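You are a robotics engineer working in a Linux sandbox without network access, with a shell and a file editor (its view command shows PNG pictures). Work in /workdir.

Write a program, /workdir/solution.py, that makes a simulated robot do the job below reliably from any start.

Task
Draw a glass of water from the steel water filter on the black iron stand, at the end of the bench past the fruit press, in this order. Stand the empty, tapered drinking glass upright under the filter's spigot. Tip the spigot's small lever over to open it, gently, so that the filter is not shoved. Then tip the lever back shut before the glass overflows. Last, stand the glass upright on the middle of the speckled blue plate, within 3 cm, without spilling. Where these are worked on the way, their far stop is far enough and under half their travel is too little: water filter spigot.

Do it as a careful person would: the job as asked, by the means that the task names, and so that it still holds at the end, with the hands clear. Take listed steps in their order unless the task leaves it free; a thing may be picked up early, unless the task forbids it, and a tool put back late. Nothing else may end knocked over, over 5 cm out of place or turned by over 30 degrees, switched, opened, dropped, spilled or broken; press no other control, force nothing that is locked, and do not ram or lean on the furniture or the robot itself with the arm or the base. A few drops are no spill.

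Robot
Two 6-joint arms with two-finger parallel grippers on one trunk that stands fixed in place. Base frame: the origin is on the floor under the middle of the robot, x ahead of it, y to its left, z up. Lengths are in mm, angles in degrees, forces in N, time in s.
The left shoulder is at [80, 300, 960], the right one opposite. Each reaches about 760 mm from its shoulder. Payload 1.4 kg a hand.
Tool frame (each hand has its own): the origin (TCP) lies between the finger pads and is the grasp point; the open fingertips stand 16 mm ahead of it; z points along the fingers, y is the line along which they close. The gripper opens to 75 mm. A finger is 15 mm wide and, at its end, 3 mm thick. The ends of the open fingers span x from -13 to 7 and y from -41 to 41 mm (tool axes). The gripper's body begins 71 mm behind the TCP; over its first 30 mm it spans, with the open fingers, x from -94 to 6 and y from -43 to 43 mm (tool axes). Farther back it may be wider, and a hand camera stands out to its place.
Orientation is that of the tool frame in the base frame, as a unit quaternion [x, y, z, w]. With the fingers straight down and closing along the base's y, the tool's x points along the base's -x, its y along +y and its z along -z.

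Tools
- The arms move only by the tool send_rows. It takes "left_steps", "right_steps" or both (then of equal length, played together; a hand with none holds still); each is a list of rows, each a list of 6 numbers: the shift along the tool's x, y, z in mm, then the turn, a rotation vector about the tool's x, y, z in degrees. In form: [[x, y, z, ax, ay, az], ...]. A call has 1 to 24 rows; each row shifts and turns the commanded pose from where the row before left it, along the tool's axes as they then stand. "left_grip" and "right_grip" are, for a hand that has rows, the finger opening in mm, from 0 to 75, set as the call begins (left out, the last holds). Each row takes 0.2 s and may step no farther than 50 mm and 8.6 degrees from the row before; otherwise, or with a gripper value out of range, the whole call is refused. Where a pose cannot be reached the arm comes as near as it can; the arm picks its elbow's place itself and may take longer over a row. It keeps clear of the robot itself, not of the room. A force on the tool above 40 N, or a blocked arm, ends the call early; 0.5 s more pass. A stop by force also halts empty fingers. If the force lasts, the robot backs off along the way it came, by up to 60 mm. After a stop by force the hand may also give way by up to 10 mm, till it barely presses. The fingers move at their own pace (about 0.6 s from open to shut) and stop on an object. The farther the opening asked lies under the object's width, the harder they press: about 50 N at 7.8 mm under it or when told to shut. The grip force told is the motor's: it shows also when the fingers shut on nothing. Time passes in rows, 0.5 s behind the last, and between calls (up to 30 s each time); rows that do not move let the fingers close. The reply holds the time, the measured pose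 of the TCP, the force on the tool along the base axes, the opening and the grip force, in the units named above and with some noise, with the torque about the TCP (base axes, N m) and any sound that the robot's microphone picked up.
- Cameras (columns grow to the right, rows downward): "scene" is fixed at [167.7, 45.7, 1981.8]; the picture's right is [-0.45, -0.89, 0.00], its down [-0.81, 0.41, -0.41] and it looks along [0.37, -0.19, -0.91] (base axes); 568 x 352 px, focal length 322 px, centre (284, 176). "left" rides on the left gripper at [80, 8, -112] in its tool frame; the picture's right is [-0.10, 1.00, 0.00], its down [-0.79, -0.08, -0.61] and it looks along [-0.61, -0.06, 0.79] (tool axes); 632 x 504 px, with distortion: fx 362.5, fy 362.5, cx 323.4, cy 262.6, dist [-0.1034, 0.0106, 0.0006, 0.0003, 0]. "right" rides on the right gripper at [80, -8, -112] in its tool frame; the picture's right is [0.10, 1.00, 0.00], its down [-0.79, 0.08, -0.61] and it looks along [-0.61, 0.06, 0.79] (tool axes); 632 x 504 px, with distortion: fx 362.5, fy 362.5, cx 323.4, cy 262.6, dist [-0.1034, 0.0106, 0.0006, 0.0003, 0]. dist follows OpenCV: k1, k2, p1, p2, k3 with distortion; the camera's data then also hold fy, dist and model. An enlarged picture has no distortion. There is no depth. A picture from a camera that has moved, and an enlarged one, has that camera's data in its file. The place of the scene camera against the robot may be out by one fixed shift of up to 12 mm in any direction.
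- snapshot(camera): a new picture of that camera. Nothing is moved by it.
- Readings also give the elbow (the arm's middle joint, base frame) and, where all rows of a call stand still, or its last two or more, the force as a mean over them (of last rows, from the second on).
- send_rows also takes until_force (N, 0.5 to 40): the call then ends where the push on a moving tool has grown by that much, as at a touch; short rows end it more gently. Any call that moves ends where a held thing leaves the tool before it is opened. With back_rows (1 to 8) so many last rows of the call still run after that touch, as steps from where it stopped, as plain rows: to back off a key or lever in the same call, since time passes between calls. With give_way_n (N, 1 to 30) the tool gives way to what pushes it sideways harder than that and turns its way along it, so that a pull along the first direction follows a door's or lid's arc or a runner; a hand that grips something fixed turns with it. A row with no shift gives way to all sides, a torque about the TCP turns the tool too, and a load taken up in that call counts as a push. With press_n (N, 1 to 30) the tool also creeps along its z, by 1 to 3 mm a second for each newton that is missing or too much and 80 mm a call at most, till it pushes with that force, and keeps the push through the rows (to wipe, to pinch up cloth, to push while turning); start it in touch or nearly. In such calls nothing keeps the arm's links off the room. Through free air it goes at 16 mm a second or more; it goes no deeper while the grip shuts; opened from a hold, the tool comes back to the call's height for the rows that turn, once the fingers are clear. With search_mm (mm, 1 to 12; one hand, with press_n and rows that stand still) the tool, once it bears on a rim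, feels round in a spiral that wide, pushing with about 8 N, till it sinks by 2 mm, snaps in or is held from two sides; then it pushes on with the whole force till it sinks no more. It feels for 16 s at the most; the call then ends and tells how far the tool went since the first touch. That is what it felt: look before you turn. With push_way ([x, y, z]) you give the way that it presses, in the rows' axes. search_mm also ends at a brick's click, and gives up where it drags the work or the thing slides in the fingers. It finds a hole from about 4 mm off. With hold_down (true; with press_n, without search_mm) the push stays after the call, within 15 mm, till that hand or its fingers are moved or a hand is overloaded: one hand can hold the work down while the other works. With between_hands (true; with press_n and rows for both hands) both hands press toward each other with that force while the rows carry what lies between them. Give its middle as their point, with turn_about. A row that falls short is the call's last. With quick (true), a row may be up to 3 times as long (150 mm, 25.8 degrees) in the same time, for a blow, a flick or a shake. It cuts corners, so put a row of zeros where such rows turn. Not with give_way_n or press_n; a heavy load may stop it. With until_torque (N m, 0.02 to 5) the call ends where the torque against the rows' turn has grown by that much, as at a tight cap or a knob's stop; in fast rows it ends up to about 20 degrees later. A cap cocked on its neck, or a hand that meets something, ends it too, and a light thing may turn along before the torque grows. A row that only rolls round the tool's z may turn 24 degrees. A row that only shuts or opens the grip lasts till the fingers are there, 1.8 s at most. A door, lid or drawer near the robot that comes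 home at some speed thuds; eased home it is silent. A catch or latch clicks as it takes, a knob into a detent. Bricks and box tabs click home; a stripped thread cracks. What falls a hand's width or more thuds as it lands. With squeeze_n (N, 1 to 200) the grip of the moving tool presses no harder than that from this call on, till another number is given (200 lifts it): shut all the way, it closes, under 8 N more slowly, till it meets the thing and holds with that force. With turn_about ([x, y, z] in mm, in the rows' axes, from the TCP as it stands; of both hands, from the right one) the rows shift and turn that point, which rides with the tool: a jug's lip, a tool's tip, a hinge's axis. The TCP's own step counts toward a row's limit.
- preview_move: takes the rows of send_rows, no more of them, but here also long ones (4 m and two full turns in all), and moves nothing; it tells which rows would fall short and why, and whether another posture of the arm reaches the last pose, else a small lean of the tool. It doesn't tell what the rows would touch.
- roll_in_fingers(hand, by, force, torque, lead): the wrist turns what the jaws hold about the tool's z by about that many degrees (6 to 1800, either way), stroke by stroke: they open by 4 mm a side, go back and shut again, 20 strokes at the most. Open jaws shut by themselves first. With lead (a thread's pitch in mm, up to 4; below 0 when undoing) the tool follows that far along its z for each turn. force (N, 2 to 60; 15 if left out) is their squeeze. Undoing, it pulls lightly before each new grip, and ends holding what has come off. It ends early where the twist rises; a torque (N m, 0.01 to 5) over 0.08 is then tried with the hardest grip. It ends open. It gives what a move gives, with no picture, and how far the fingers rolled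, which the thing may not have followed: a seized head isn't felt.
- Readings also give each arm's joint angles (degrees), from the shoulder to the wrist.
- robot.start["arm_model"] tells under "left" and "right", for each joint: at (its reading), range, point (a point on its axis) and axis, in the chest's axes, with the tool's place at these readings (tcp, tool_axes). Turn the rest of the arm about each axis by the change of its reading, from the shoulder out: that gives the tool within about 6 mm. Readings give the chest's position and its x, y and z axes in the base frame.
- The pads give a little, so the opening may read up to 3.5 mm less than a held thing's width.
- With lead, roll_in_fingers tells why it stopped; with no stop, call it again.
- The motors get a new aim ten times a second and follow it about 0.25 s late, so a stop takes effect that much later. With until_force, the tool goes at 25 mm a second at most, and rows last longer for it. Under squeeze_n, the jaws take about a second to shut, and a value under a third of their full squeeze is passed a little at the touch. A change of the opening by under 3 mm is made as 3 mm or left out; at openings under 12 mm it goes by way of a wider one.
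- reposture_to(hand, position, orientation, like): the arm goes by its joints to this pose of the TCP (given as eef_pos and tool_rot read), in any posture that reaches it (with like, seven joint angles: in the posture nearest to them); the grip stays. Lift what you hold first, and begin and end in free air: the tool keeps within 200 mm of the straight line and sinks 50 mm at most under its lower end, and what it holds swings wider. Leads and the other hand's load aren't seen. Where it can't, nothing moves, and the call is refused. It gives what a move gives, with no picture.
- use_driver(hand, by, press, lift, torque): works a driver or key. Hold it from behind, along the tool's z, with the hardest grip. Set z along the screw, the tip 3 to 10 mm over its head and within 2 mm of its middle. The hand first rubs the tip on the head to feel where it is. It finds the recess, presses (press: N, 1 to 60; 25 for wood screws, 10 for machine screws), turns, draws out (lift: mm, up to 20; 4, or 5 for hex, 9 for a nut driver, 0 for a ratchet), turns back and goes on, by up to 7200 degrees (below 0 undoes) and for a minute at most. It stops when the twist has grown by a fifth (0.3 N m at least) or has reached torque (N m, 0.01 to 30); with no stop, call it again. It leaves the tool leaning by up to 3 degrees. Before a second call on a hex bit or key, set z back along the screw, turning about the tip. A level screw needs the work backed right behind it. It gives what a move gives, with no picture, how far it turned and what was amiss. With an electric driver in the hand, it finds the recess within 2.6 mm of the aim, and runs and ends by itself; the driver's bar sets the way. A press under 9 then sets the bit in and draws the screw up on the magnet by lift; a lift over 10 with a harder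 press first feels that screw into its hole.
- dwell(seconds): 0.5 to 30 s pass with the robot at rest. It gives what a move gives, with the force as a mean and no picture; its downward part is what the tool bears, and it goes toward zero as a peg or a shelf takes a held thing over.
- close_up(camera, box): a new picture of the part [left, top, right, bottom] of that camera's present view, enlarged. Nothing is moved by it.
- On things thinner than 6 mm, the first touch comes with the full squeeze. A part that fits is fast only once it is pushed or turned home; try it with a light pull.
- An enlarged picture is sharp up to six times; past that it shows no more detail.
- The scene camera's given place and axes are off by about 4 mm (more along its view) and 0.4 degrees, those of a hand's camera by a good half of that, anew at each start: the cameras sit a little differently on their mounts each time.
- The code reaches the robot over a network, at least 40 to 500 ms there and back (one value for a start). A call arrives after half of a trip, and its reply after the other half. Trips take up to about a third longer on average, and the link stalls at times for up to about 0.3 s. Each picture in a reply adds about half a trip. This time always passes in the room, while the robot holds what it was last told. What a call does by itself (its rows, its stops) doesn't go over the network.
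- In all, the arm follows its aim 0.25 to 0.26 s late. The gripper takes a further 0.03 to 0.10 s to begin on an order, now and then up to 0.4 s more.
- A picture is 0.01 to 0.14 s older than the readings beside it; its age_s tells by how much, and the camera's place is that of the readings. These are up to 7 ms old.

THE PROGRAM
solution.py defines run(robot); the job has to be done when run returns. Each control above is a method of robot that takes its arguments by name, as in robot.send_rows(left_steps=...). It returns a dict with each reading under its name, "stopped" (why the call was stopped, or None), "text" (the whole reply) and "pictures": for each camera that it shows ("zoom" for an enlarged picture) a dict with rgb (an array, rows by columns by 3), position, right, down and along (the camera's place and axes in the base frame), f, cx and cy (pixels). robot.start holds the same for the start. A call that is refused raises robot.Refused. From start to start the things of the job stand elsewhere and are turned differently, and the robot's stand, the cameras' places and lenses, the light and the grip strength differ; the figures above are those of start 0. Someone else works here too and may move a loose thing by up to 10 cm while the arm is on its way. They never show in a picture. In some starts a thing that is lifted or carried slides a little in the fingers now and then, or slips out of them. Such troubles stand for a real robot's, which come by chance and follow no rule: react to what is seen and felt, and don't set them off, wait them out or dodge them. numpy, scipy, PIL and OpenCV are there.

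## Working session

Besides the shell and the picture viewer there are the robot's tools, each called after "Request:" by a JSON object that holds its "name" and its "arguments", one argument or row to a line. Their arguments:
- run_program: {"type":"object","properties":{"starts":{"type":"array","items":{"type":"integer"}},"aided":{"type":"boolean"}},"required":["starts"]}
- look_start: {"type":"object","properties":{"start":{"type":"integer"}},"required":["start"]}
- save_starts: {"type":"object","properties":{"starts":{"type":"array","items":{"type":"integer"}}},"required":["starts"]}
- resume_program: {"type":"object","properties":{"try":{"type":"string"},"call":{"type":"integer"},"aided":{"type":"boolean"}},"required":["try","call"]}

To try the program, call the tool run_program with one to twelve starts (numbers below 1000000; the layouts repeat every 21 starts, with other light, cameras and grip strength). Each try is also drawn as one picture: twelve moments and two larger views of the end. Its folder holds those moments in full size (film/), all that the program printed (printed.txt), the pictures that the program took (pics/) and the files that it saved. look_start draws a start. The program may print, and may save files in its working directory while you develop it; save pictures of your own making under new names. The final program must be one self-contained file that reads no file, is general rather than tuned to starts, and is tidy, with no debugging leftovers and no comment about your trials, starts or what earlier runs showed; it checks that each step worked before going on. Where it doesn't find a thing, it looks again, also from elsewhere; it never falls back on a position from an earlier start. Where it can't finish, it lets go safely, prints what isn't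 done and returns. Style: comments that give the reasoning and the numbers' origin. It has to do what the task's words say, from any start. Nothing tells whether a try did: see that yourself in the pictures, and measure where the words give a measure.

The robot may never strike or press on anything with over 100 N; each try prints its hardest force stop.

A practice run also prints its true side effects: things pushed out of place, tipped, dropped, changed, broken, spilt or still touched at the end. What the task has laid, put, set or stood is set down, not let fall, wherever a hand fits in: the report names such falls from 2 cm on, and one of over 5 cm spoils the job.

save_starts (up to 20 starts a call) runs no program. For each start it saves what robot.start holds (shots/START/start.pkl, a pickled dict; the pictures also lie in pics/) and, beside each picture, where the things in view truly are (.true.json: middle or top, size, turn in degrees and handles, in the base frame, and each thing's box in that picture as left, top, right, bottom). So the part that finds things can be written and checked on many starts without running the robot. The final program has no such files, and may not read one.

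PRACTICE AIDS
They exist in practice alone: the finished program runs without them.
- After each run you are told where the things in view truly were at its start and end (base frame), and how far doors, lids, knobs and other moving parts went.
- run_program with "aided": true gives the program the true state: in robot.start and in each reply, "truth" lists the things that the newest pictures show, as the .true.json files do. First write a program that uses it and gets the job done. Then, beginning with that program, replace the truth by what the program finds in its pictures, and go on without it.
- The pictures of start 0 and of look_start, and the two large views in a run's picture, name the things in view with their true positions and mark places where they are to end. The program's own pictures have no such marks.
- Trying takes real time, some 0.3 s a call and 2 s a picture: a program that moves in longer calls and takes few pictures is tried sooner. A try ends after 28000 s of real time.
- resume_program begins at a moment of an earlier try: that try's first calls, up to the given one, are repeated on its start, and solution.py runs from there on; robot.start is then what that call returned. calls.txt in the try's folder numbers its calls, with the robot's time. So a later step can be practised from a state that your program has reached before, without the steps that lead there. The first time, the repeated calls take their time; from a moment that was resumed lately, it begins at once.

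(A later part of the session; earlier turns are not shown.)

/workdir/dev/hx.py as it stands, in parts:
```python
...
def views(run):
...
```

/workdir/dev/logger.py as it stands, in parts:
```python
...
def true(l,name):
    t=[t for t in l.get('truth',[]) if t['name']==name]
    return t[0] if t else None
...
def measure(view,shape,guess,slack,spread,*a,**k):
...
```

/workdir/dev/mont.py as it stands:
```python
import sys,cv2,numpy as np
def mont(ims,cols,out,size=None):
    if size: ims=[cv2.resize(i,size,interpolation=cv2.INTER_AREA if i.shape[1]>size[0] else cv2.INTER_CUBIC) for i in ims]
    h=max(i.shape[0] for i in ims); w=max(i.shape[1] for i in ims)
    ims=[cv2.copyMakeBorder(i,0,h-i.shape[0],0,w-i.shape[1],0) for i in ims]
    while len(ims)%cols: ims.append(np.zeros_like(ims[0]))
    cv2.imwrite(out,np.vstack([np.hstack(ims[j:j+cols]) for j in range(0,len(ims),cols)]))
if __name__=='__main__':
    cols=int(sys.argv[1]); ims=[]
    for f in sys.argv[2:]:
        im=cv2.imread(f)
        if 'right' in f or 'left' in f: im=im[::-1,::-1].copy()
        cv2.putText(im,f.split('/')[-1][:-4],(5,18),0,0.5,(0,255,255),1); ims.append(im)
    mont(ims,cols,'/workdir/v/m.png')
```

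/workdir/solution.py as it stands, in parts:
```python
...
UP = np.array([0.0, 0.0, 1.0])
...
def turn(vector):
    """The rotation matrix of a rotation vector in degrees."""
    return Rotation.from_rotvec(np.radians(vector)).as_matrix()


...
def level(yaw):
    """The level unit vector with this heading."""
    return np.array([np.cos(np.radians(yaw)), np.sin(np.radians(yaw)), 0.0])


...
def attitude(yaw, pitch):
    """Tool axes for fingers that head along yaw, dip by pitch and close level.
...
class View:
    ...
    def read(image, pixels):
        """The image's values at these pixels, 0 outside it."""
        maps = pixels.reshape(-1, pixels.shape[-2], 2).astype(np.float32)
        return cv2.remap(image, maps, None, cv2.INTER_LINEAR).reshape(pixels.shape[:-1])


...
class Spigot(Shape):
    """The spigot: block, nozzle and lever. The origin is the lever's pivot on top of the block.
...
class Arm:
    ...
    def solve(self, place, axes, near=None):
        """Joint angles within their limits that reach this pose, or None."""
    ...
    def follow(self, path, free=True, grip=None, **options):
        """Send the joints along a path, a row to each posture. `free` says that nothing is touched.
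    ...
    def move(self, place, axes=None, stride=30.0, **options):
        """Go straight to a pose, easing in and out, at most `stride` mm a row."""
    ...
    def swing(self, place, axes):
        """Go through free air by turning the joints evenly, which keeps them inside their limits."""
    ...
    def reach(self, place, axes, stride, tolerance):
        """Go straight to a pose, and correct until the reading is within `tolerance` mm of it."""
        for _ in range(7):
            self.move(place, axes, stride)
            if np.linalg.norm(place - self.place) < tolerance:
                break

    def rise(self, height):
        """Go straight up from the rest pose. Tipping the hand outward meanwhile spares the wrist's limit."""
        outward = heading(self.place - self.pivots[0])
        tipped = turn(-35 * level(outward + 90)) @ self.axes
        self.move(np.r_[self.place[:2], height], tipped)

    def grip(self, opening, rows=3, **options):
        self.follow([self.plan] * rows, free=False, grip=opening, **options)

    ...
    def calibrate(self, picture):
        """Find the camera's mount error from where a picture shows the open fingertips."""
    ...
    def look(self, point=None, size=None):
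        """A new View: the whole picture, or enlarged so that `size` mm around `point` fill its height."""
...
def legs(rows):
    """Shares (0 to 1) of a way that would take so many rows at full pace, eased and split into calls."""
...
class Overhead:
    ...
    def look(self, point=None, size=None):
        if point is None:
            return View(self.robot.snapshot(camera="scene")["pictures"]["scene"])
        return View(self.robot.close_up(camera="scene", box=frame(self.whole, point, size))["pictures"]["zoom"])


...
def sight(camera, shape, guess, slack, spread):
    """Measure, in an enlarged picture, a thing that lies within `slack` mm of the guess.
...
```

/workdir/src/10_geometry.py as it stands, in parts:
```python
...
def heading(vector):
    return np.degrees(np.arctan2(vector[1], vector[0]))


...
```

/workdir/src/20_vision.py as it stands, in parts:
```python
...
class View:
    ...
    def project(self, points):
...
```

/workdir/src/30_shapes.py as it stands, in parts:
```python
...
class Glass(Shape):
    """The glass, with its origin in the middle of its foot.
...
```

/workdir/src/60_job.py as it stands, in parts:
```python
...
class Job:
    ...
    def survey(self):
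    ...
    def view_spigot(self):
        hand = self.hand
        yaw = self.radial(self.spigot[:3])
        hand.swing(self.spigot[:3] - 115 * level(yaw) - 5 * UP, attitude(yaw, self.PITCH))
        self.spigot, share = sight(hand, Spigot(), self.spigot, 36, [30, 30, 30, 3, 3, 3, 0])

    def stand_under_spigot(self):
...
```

View /workdir/v/m.png

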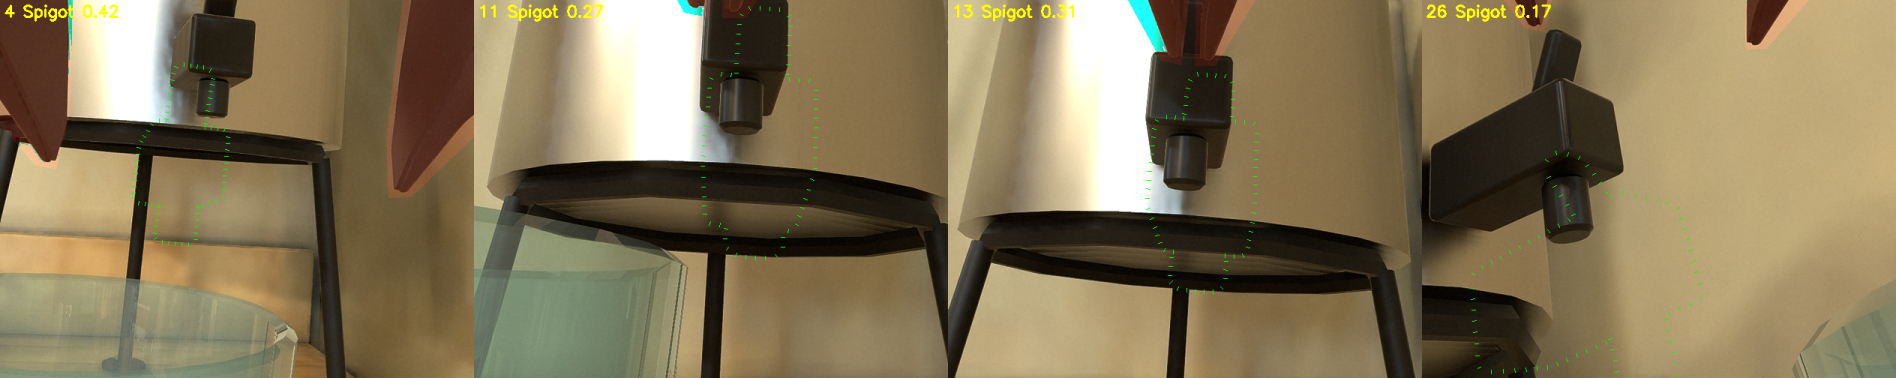

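```bash
cd /workdir; python - <<'E'
s=open('src/60_job.py').read()
s=s.replace("hand.swing(self.spigot[:3] - 115 * level(yaw) - 5 * UP, attitude(yaw, self.PITCH))\n        self.spigot, share = sight(hand, Spigot(), self.spigot, 36, [30, 30, 30, 3, 3, 3, 0])",
"hand.swing(self.spigot[:3] - 115 * level(yaw) + 25 * UP, attitude(yaw, self.PITCH))\n        self.spigot, share = sight(hand, Spigot(), self.spigot, 60, [40, 40, 40, 3, 3, 3, 0])\n        assert share > 0.7")
open('src/60_job.py','w').write(s)
E
cat > dev/e12.py <<'E'
def run(robot):
    job=Job(robot); R,L=job.hand,job.watcher; R.calibrate(robot.start['pictures']['right'])
    job.survey(); R.rise(1090); job.stand_under_spigot()
    S=job.spigot
    L.rise(1090); L.swing(np.array([S[0]-300,20,1090.]),attitude(-58,35)); L.move(np.array([S[0]-300,20,1030.]))
    def pose(S,p,back=0,up=0,ahead=3):
        T=turn(S[3:6]); return S[:3]+T@(turn([0,p,0])@[-ahead,0,15.5]+[-back,0,up]),T@attitude(0,p)
    def st(tag):
        L.look(S[:3]-UP*90,260); l=R.reply; t=true(_R.log[-1][1],'water filter spigot')
        print(tag,R.time,turn(S[3:6]).T@(R.place-S[:3]),'p %.1f'%np.degrees(np.arcsin(-(turn(S[3:6]).T@R.axes)[2,2])),'F',R.force,'w',R.opening,l['right_grip_force'],t and (t['now'],t['pivot'][:2]),[x[:60] for x in l['text'].split('\n') if not x.startswith(('left_','right_','time','chest','right joints','left joints'))])
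    def twist(a,b,**k):
        path=[R.plan]
        for t in legs(abs(b-a)/7)[0]: path.append(R.solve(*pose(S,a+(b-a)*t,**k),path[-1]))
        R.follow(path[1:],free=False)
    R.move(*pose(S,0,100,5),stride=25)
    R.grip(34)
    for back,p in ((55,-10),(28,-20)):
        R.reach(*pose(S,p,back,3),8,3)
        S,q=sight(R,Spigot(),S,12,[10,10,10,2,2,2,0])
    R.reach(*pose(S,-20),5,2); st('at'); robot.tag='lv'; R.look(S[:3],70)
    R.grip(0,squeeze_n=200,rows=1); st('pinch')
    twist(-20,-4); st('twist')
    twist(-4,12); st('twist')
    R.grip(24,rows=1); st('free'); R.look(S[:3],70)
    R.grip(0,rows=1); st('pinch')
    twist(12,-20); st('twist')
    R.grip(30,rows=1); st('free'); R.move(*pose(S,-15,50,3)); print(sight(R,Spigot(),S,12,[10,10,10,2,2,2,20])); st('end')
E
cat src/[1-9]*.py dev/e12.py dev/logger.py > solution.py; python -m py_compile solution.py
```

```text
(no output)
```

Request:
{"name": "run_program", "arguments": {
  "starts": [1,3,5],
  "aided": true
}}

```text
start 1: the program ran to its end; ended at 80 s after 59 calls; force stops 0; side effects: none; picture: runs/017_start1/film.png
truly, at the start (base frame, mm): drinking glass middle [536.0, -243.0, 968.0], turned 88.0 degrees; spot under the filter spigot top [685.0, -450.0, 910.0], turned -90.0 degrees; water filter spigot middle [690.0, -450.0, 1116.0], turned to -0.0 degrees (shut 0.0, open 50.0); dinner plate middle [501.0, -8.0, 921.0], turned 172.0 degrees; mug middle [471.0, 360.0, 954.0], turned 180.0 degrees; coffee bean jar middle [500.0, 170.0, 960.0], turned 90.0 degrees; dent corn jar middle [500.0, 500.0, 960.0], turned 90.0 degrees; fifth bench cabinet drawer middle [644.0, -230.0, 755.0], slid to 0.0 (shut 0.0, open 410.0); fourth bench cabinet top drawer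 middle [644.0, 510.0, 755.0], slid to 0.0 (shut 0.0, open 410.0)
truly, at the end (base frame, mm): drinking glass middle [698.0, -455.0, 968.0], turned 66.0 degrees; spot under the filter spigot top [685.0, -450.0, 910.0], turned -90.0 degrees; water filter spigot middle [690.0, -450.0, 1116.0], turned to 0.0 degrees (shut 0.0, open 50.0); dinner plate middle [501.0, -8.0, 921.0], turned 172.0 degrees; water filter middle [805.0, -450.0, 1154.0], turned -90.0 degrees; coffee bean jar middle [500.0, 170.0, 960.0], turned 90.0 degrees; top tank of the filter middle [830.0, -450.0, 1296.0], turned -90.0 degrees; mug middle [471.0, 360.0, 954.0], turned 180.0 degrees; fruit press lever middle [801.0, -120.0, 1276.0], turned to 0.0 degrees (shut 0.0, open 75.0); fifth bench cabinet drawer middle [644.0, -230.0, 755.0], slid to 0.0 (shut 0.0, open 410.0)
truly, parts that move: water filter spigot turns from 0 (shut) to 50 (open) degrees: -0 at the start, -0 to 50 on the way, 0 at the end; fifth bench cabinet drawer slides from 0 (shut) to 410 (open) mm: 0 at the start, 0 to 0 on the way, 0 at the end; fourth bench cabinet top drawer slides from 0 (shut) to 410 (open) mm: 0 at the start, 0 to 0 on the way, 0 at the end; fruit press lever turns from 0 (shut) to 75 (open) degrees: 0 at the start, 0 to 0 on the way, 0 at the end; coffee mill crank turns from 0 (shut) to 360 (open) degrees: 0 at the start, 0 to 0 on the way, 0 at the end
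at 66.3 [-8.6 -0.2 13.7] p -20.5 F [-5.1  2.1  0.1] w 33.9 0.0 (-0.0, [695.0, -450.0]) []
pinch 68.0 [-7.9 -0.5 12.6] p -20.4 F [-5.5  1.5  0. ] w 11.4 51.6 (0.0, [695.0, -450.0]) []
twist 69.6 [-1.4 -0.5 14.8] p -4.8 F [ 2.1 -2.3 -1.2] w 11.4 52.5 (15.2, [695.0, -450.0]) []
twist 71.2 [ 4.5 -1.  13.3] p 11.4 F [-2.4  0.5 -3.5] w 11.7 52.3 (31.2, [695.0, -450.0]) []
free 72.7 [ 4.5 -2.  13.7] p 11.4 F [ 1.8 -1.3  1. ] w 23.5 0.0 (50.0, [695.0, -450.0]) ['heard: click']
pinch 74.0 [ 4.7 -1.4 13.7] p 11.4 F [ 0.4  0.2 -0.3] w 11.7 52.0 (50.0, [695.0, -450.0]) []
twist 76.4 [-8.6 -1.4 12.3] p -19.3 F [-4.3  0.7  2.3] w 11.7 51.7 (20.1, [695.0, -450.0]) []
free 78.0 [-8.6 -1.  12.9] p -19.3 F [ 0.4 -0.1  0.1] w 29.7 0.0 (0.0, [695.0, -450.0]) ['heard: click']
(array([ 690. , -450.9, 1121.6,   -2.1,   -1.8,   -0.7,  -26.7]), np.float64(0.8490566037735849))
end 79.5 [-55.2  -1.2  13.9] p -14.6 F [ 4.7 -1.  -1.9] w 29.7 0.2 (0.0, [695.0, -450.0]) []

start 3: the program ran to its end; ended at 82 s after 60 calls; force stops 0; side effects: none; picture: runs/017_start3/film.png
truly, at the start (base frame, mm): drinking glass middle [449.0, -472.0, 968.0], turned -60.0 degrees; spot under the filter spigot top [685.0, -500.0, 910.0], turned -90.0 degrees; dinner plate middle [513.0, -56.0, 921.0], turned -169.0 degrees; mug middle [471.0, 337.0, 954.0], turned 180.0 degrees; coffee bean jar middle [500.0, 147.0, 960.0], turned 90.0 degrees; dent corn jar middle [500.0, 477.0, 960.0], turned 90.0 degrees; mug middle [610.0, 266.0, 954.0], turned 90.0 degrees; baseboard heater thermostat dial middle [30.0, -647.0, 1215.0], turned to 0.0 degrees (shut 0.0, open 240.0); hanging scale pan middle [-200.0, -443.0, 1014.0], slid to 0.0 (shut 0.0, open 50.0); fourth bench cabinet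 top drawer middle [644.0, 460.0, 755.0], slid to 0.0 (shut 0.0, open 410.0)
truly, at the end (base frame, mm): drinking glass middle [686.0, -505.0, 968.0], turned -53.0 degrees; spot under the filter spigot top [685.0, -500.0, 910.0], turned -90.0 degrees; water filter spigot middle [690.0, -500.0, 1116.0], turned to 0.0 degrees (shut 0.0, open 50.0); dinner plate middle [513.0, -56.0, 921.0], turned -169.0 degrees; coffee bean jar middle [500.0, 147.0, 960.0], turned 90.0 degrees; water filter middle [805.0, -500.0, 1154.0], turned -90.0 degrees; top tank of the filter middle [830.0, -500.0, 1296.0], turned -90.0 degrees; coffee mill crank middle [675.0, 100.0, 1073.0], turned to 0.0 degrees (shut 0.0, open 360.0); mug middle [610.0, 266.0, 954.0], turned 90.0 degrees; mug middle [471.0, 337.0, 954.0], turned 180.0 degrees; fruit press lever middle [801.0, -170.0, 1276.0], turned to 0.0 degrees (shut 0.0, open 75.0); fifth bench cabinet drawer middle [644.0, -280.0, 755.0], slid to 0.0 (shut 0.0, open 410.0)
truly, parts that move: baseboard heater thermostat dial turns from 0 (shut) to 240 (open) degrees: 0 at the start, 0 to 0 on the way, 0 at the end; hanging scale pan slides from 0 (shut) to 50 (open) mm: 0 at the start, 0 to 0 on the way, 0 at the end; fourth bench cabinet top drawer slides from 0 (shut) to 410 (open) mm: 0 at the start, 0 to 0 on the way, 0 at the end; water filter spigot turns from 0 (shut) to 50 (open) degrees: -0 at the start, -0 to 50 on the way, 0 at the end; fruit press lever turns from 0 (shut) to 75 (open) degrees: 0 at the start, 0 to 0 on the way, 0 at the end; fifth bench cabinet drawer slides from 0 (shut) to 410 (open) mm: 0 at the start, 0 to 0 on the way, 0 at the end; coffee mill crank turns from 0 (shut) to 360 (open) degrees: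 0 at the start, 0 to 0 on the way, 0 at the end
at 68.8 [-7.4  0.4 13.2] p -20.3 F [-3.1  0.8  0.3] w 33.9 0.1 (-0.0, [695.0, -500.0]) []
pinch 70.2 [-7.3  0.  13.4] p -20.3 F [-0.7  0.2  1.1] w 11.6 51.5 (0.0, [695.0, -500.0]) []
twist 71.9 [-4.5  0.6 14.7] p -4.3 F [-5.2 -0.3 -0.6] w 11.6 52.0 (16.0, [696.0, -501.0]) []
twist 73.5 [-2.4  1.7 12.4] p 13.0 F [ 9.6 -5.2  5.2] w 11.6 51.4 (33.0, [696.0, -501.0]) []
free 74.9 [-1.5 -1.2 12.2] p 12.6 F [-2.4  0.  -0.6] w 23.5 0.0 (50.0, [696.0, -501.0]) ['heard: click']
pinch 76.3 [-1.   0.9 12. ] p 12.5 F [-5.2  1.  -0.8] w 11.9 51.9 (50.0, [696.0, -501.0]) []
twist 78.7 [-6.2 -3.  10.5] p -19.2 F [ 4.1 -1.7  1.1] w 11.9 51.7 (18.1, [695.0, -501.0]) []
free 80.3 [-5.9 -2.2 10.9] p -19.2 F [-0.2  0.5  0.4] w 29.9 0.0 (0.0, [695.0, -501.0]) ['heard: click']
(array([ 706.6, -503. , 1099.4,   -1.8,    2.1,   -0.5,  -27. ]), np.float64(0.883495145631068))
end 81.7 [-54.9  -1.4  13.9] p -14.8 F [ 5.9 -2.9  0.1] w 29.9 0.1 (0.0, [695.0, -500.0]) []

start 5: the program crashed; ended at 13 s after 9 calls; force stops 0; side effects: none; picture: runs/017_start5/film.png
truly, at the start (base frame, mm): drinking glass middle [559.0, -404.0, 968.0], turned 20.0 degrees; spot under the filter spigot top [685.0, -450.0, 910.0], turned -90.0 degrees; water filter spigot middle [690.0, -450.0, 1116.0], turned to -0.0 degrees (shut 0.0, open 50.0); dinner plate middle [608.0, 39.0, 921.0], turned -74.0 degrees; coffee bean jar middle [529.0, 230.0, 960.0], turned 90.0 degrees; mug middle [500.0, 420.0, 954.0], turned 180.0 degrees; fifth bench cabinet drawer middle [644.0, -230.0, 755.0], slid to 0.0 (shut 0.0, open 410.0); fourth bench cabinet top drawer middle [644.0, 510.0, 755.0], slid to 0.0 (shut 0.0, open 410.0); coffee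 mill crank middle [675.0, 150.0, 1073.0], turned to 0.0 degrees (shut 0.0, open 360.0)
truly, at the end (base frame, mm): drinking glass middle [559.0, -404.0, 968.0], turned 20.0 degrees; spot under the filter spigot top [685.0, -450.0, 910.0], turned -90.0 degrees; water filter spigot middle [690.0, -450.0, 1116.0], turned to -0.0 degrees (shut 0.0, open 50.0); dinner plate middle [608.0, 39.0, 921.0], turned -74.0 degrees; coffee bean jar middle [529.0, 230.0, 960.0], turned 90.0 degrees; mug middle [500.0, 420.0, 954.0], turned 180.0 degrees; fifth bench cabinet drawer middle [644.0, -230.0, 755.0], slid to 0.0 (shut 0.0, open 410.0); water filter middle [805.0, -450.0, 1154.0], turned -90.0 degrees; fourth bench cabinet top drawer middle [644.0, 510.0, 755.0], slid to 0.0 (shut 0.0, open 410.0); coffee mill crank middle [675.0, 150.0, 1073.0], turned to 0.0 degrees (shut 0.0, open 360.0)
truly, parts that move: water filter spigot turns from 0 (shut) to 50 (open) degrees: -0 at the start, -0 to -0 on the way, -0 at the end; fifth bench cabinet drawer slides from 0 (shut) to 410 (open) mm: 0 at the start, 0 to 0 on the way, 0 at the end; fourth bench cabinet top drawer slides from 0 (shut) to 410 (open) mm: 0 at the start, 0 to 0 on the way, 0 at the end; coffee mill crank turns from 0 (shut) to 360 (open) degrees: 0 at the start, 0 to 0 on the way, 0 at the end; fruit press lever turns from 0 (shut) to 75 (open) degrees: 0 at the start, 0 to 0 on the way, 0 at the end
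Traceback (most recent call last):
  File "solution.py", line 753, in run
    try: _run(_R)
         ~~~~^^^^
  File "solution.py", line 702, in run
    job.survey(); R.rise(1090); job.stand_under_spigot()
                                ~~~~~~~~~~~~~~~~~~~~~~^^
  File "solution.py", line 688, in stand_under_spigot
    self.pick()
    ~~~~~~~~~^^
  File "solution.py", line 637, in pick
    while self.overlook() > 40:
          ~~~~~~~~~~~~~^^
  File "solution.py", line 633, in overlook
    raise Trouble("no glass")
<run_path>.Trouble: no glass
```

```bash
cd /workdir; cat runs/017_start5/fits.txt; cd dev; python - <<'E'
from hx import *
ims=[]
log,vs=views('017_start5'); ims+=[v.rgb[::-1,::-1,::-1].astype('uint8') for v in vs[1:5]]
log,vs=views('017_start1'); L=[v for v in vs if v.cam=='left']; print([(v.i,v.time) for v in L])
ims+=[L[k].rgb[::-1,::-1,::-1].astype('uint8') for k in (1,3,6,8)]
mont([cv2.resize(i,None,fx=0.65,fy=0.65,interpolation=cv2.INTER_AREA) for i in ims],4,'/workdir/v/m.png')
E
```

```text
  [1] scene Spigot [ 690.6 -462.7 1089.3    0.     0.    -0.5  -25. ] q 0.98 true [ 695. -450. 1106.] -0.0 err [ -4.4 -12.7 -16.7]
  [4] right Spigot [ 698.7 -451.6 1143.6   -1.7   -5.8    1.7  -25. ] q 0.90 true [ 695. -450. 1106.] -0.0 err [ 3.7 -1.6 37.6]
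  [7] right Glass [ 611.  -412.6  909.8   -0.4   -3.5    0. ] q 0.48 true [ 559. -404.  910.] 0 err [52.  -8.6 -0.2]
  [8] right Glass [ 698.2 -446.2  912.5   -3.2    2.8    0. ] q 0.44 true [ 559. -404.  910.] 0 err [139.2 -42.2   2.5]
  [9] right Glass [ 722.3 -408.6  908.5   -1.4    3.2    0. ] q 0.43 true [ 559. -404.  910.] 0 err [163.3  -4.6  -1.5]
[(40, 66.3), (43, 68.0), (45, 69.6), (47, 71.2), (49, 72.7), (52, 74.0), (54, 76.4), (56, 78.0), (59, 79.5)]
```

View /workdir/v/m.png

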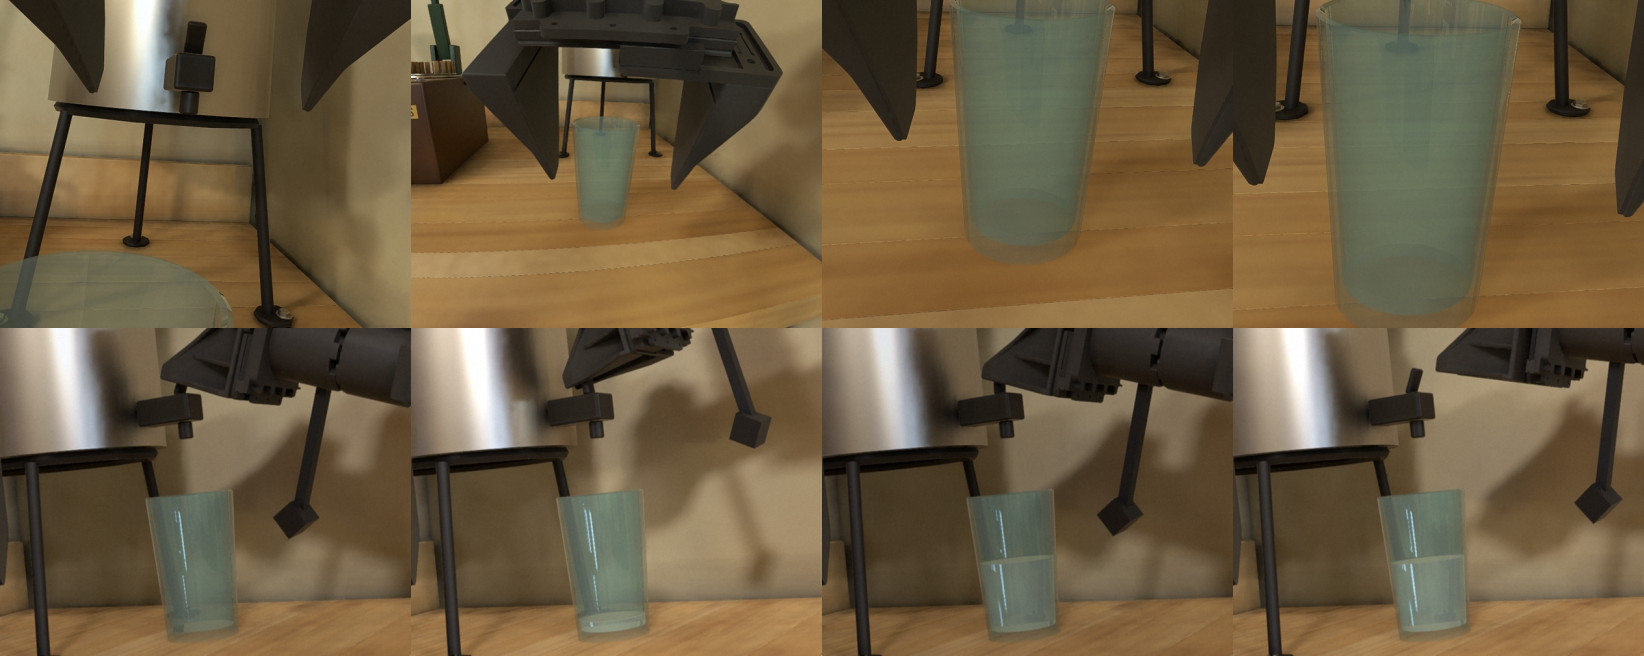

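```bash
cd /workdir/dev; cat > t19.py <<'E'
from hx import *
import matplotlib; matplotlib.use('Agg'); import matplotlib.pyplot as plt
runs=['017_start1','017_start3','015_start21','013_start0']
fig,ax=plt.subplots(3,4,figsize=(16,8))
for c,run in enumerate(runs):
    log,vs=views(run); L=[v for v in vs if v.cam=='left' and v.focal[0]>500]
    t=[t for t in L[0].truth if t['name']=='drinking glass'][0]
    g=np.r_[t['centre'][:2],910,0,0,0.]
    st,q=measure(L[0],Glass(),g,60,[60,60,60,4,4,0]); print(run,st,q,st[:3]-g[:3])
    def prof(v,cue):
        T=turn(st[3:6]); side=level(heading(st[:3]-v.origin)+90); h=np.arange(9,114.)
        P=st[:3]+(h[:,None,None]*UP+np.linspace(-17,17,25)[None,:,None]*side)@T.T
        return h,np.median(v.read(v.cue(cue,1.0),v.project(P)),1)
    for r,cue in enumerate(('blue','teal','dark')):
        for v in L: h,p=prof(v,cue); ax[r,c].plot(h,p,label=str(v.time))
        ax[r,c].set_title(run+' '+cue)
    ax[0,c].legend(fontsize=6)
plt.tight_layout(); plt.savefig('/workdir/v/m.png',dpi=85)
E
python t19.py
```

```text
Traceback (most recent call last):
  File "/workdir/dev/t19.py", line 2, in <module>
    import matplotlib; matplotlib.use('Agg'); import matplotlib.pyplot as plt
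    ^^^^^^^^^^^^^^^^^
ModuleNotFoundError: No module named 'matplotlib'
```

View /workdir/v/m.png

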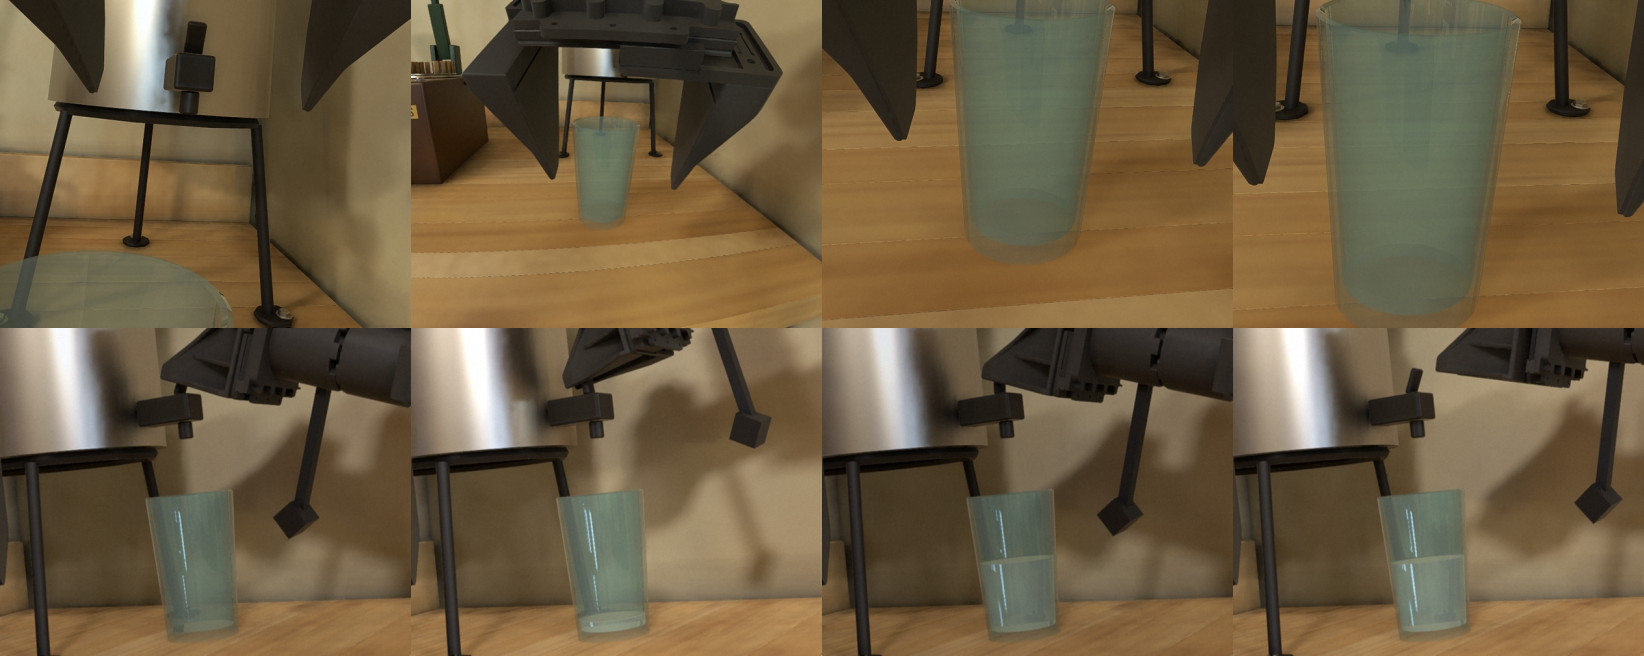

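```bash
cd /workdir/dev; cat > t19.py <<'E'
from hx import *
runs=['017_start1','017_start3','015_start21','013_start0']
for c,run in enumerate(runs):
    log,vs=views(run); L=[v for v in vs if v.cam=='left' and v.focal[0]>500]
    t=[t for t in L[0].truth if t['name']=='drinking glass'][0]
    g=np.r_[t['centre'][:2],910,0,0,0.]
    st,q=measure(L[0],Glass(),g,60,[60,60,60,4,4,0]); print(run,st,q,st[:3]-g[:3])
    def prof(v):
        T=turn(st[3:6]); side=level(heading(st[:3]-v.origin)+90); h=np.arange(9,114.)
        P=st[:3]+(h[:,None,None]*UP+np.linspace(-17,17,25)[None,:,None]*side)@T.T
        return np.log(np.median(v.read(v.rgb[:,:,2],v.project(P)),1)+12), np.median(v.read(v.cue('blue',1),v.project(P)),1)
    for v in L[2::2]:
        print(' ',v.time,'B',np.round((prof(v)[0]-prof(L[0])[0])[::5]*100).astype(int))
    print(' ',v.time,'b',np.round((prof(v)[1]-prof(L[0])[1])[::5]*100).astype(int))
E
python t19.py
```

```text
017_start1 [ 698.4 -448.1  911.2   -0.3    0.6    0. ] 0.875 [0.4 6.9 1.2]
  69.6 B [5 5 5 5 4 6 6 6 8 9 7 8 8 9 6 5 5 3 2 1 1]
  72.7 B [12 10 14 12 11  3 -1 -1 -1 -1 -2 -1 -2  0 -1  1 -1 -3 -3 -2 -3]
  76.4 B [  8   7  11   9   7   6   5   4   4   5   6  -9  -8  -5  -9  -8  -7  -7  -9 -10  -7]
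  79.5 B [22 21 24 22 22 21 20 18 18 19 20  6  8 10  8  8 10  8  7  7  7]
  79.5 b [ 8  5  1  5  0  1  1  1  1  1 -6  0  0  1  0  0  0 -1  0  0  0]
017_start3 [ 662.8 -513.9  950.7   -2.8   -1.1    0. ] 0.8375 [-23.2  -8.9  40.7]
  71.9 B [ 0  1  2  1  3  3  3  3  2  3  3  4  2  4  3  1  1 -1 -2 -1  0]
  74.9 B [ 8  8  9 10  9  0 -5 -5 -6 -5 -5 -5 -6 -2 -4 -6 -6 -6 -7 -7 -5]
  78.7 B [13 13 13 15 15 13 12 12 11 11 13 -2 -4 -1 -1 -3 -3 -4 -5 -4 -2]
  81.7 B [10 12 12 15 13 12 11 11 10 10 11 -2 -3 -1 -2 -2  0  0  0 -1 -1]
  81.7 b [ 9  4  6  0  0  0  1  1  0  1 -6 -1  0  0  0  0  0 -1  0  0  0]
015_start21 [ 688.6 -457.2  957.6   -4.6    0.1    0. ] 0.88125 [ 0.6 -9.2 47.6]
  87.7 B [  5   6   8   8   7   4   4   3   4   3  -8  -7  -8  -6  -8  -9 -10  -9 -10 -10 -10]
  87.7 b [10  4  5  4  0  1  1  2  1 -6  1  0  0  0  1  0  0  0  1  0  0]
013_start0 [ 685.2 -461.9  950.5   -3.8    0.9    0. ] 0.8571428571428571 [-4.8 -9.9 40.5]
  85.2 B [16 12 10  8 -4 -3 -8 -6 -6 -6 -6 -6 -5 -6 -5 -6 -6 -5 -6 -6 -7]
  90.9 B [22 19 16 15 16 16 16 18 18 16 15 14 14 14 16  4  4  1  1  1 -2]
  90.9 b [ 6  6  3  3  3  4  7  6  1  0  0  1  1  2  2 -7 -7  0  1  0  0]
```

```bash
cd /workdir; for r in 017_start1 017_start3 015_start0 015_start21 016_start1; do echo $r; grep "right Spigot" runs/$r/fits.txt | cut -c1-150; done; cd dev; python - <<'E'
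from hx import *
log,vs=views('017_start1'); l=log[40][1]; print({k:(v if k!='pictures' else {c:{a:b for a,b in p.items() if a in('age_s','time')} for c,p in v.items()}) for k,v in l.items() if k!='truth'}); print([k for k in log[39][1]])
E
```

```text
017_start1
  [4] right Spigot [ 702.5 -453.8 1120.4   -1.4   -1.8    0.9  -25. ] q 0.91 true [ 695. -450. 1106.] -0.0 err [ 7.5 -3.8 14.4]
  [36] right Spigot [ 692.7 -449.  1120.4   -2.2   -2.    -0.1  -25. ] q 0.94 true [ 695. -450. 1106.] -0.0 err [-2.3  1.  14.4]
  [38] right Spigot [ 689.9 -448.5 1119.8   -1.8   -2.1   -0.5  -25. ] q 1.00 true [ 695. -450. 1106.] -0.0 err [-5.1  1.5 13.8]
  [58] right Spigot [ 690.  -450.9 1121.6   -2.1   -1.8   -0.7  -26.7] q 0.85 true [ 695. -450. 1106.] 0.0 err [-5.  -0.9 15.6]
017_start3
  [4] right Spigot [ 706.  -497.2 1095.3   -1.4    2.4    1.7  -25. ] q 0.93 true [ 695. -500. 1106.] -0.0 err [ 11.    2.8 -10.7]
  [36] right Spigot [ 707.1 -498.8 1098.7   -1.6    1.8   -0.1  -25. ] q 0.99 true [ 695. -500. 1106.] -0.0 err [12.1  1.2 -7.3]
  [38] right Spigot [ 707.9 -499.9 1099.6   -1.7    1.7   -0.5  -25. ] q 1.00 true [ 695. -500. 1106.] -0.0 err [12.9  0.1 -6.4]
  [59] right Spigot [ 706.6 -503.  1099.4   -1.8    2.1   -0.5  -27. ] q 0.88 true [ 695. -500. 1106.] 0.0 err [11.6 -3.  -6.6]
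015_start0
  [4] right Spigot [ 703.2 -456.9 1104.4    3.6   -0.1   -2.   -25. ] q 0.97 true [ 695. -450. 1106.] -0.0 err [ 8.2 -6.9 -1.6]
  [38] right Spigot [ 703.7 -446.  1104.4    4.1    1.    -0.6  -25. ] q 0.99 true [ 695. -450. 1106.] -0.0 err [ 8.7  4.  -1.6]
  [40] right Spigot [ 702.8 -445.7 1104.2    4.     0.9   -0.5  -25. ] q 0.99 true [ 695. -450. 1106.] -0.0 err [ 7.8  4.3 -1.8]
015_start21
  [4] right Spigot [ 704.8 -455.3 1102.2    3.7    0.3   -1.2  -25. ] q 0.91 true [ 695. -450. 1106.] -0.0 err [ 9.8 -5.3 -3.8]
  [39] right Spigot [ 703.6 -445.2 1104.6    3.7    1.    -0.4  -25. ] q 0.96 true [ 695. -450. 1106.] -0.0 err [ 8.6  4.8 -1.4]
  [41] right Spigot [ 702.4 -445.6 1104.3    3.7    0.8   -0.3  -25. ] q 1.00 true [ 695. -450. 1106.] -0.0 err [ 7.4  4.4 -1.7]
016_start1
  [4] right Spigot [ 697.9 -453.  1120.4   -1.3   -1.6    0.4  -25. ] q 0.93 true [ 695. -450. 1106.] -0.0 err [ 2.9 -3.  14.4]
  [10] right Spigot [ 694.2 -452.1 1120.    -2.1   -1.8   -0.2  -25. ] q 0.99 true [ 695. -450. 1106.] -0.0 err [-0.8 -2.1 14. ]
  [12] right Spigot [ 694.9 -449.2 1119.9   -2.    -1.8   -0.   -25. ] q 0.94 true [ 695. -450. 1106.] -0.0 err [-0.1  0.8 13.9]
  [25] right Spigot [ 710.1 -454.5 1117.    -0.7   -1.8    0.1   25. ] q 0.81 true [ 714. -453. 1106.] 0.4 err [-3.9 -1.5 11. ]
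{'stopped': None, 'text': '3.61 times; it has an f, cx and cy of its own', '3.61 times; it has an f, cx and cy of its own': '', 'pictures': {'zoom': {'age_s': 0.044}}, 'call': 'close_up', 'args': {'camera': 'left', 'box': [250, 178, 423, 315]}}
['stopped', 'text', 'time', 'left_eef_pos', 'left_tool_rot', 'left_force', 'left_moment', 'left_grip_width', 'left_grip_force', 'left_joint angles', 'left_elbow', 'right_eef_pos', 'right_tool_rot', 'right_force', 'right_moment', 'right_grip_width', 'right_grip_force', 'right_joint angles', 'right_elbow', "right joints allow a turn about the tool's z of", 'chest position', 'chest axes', 'truth', 'pictures', 'call', 'args']
```

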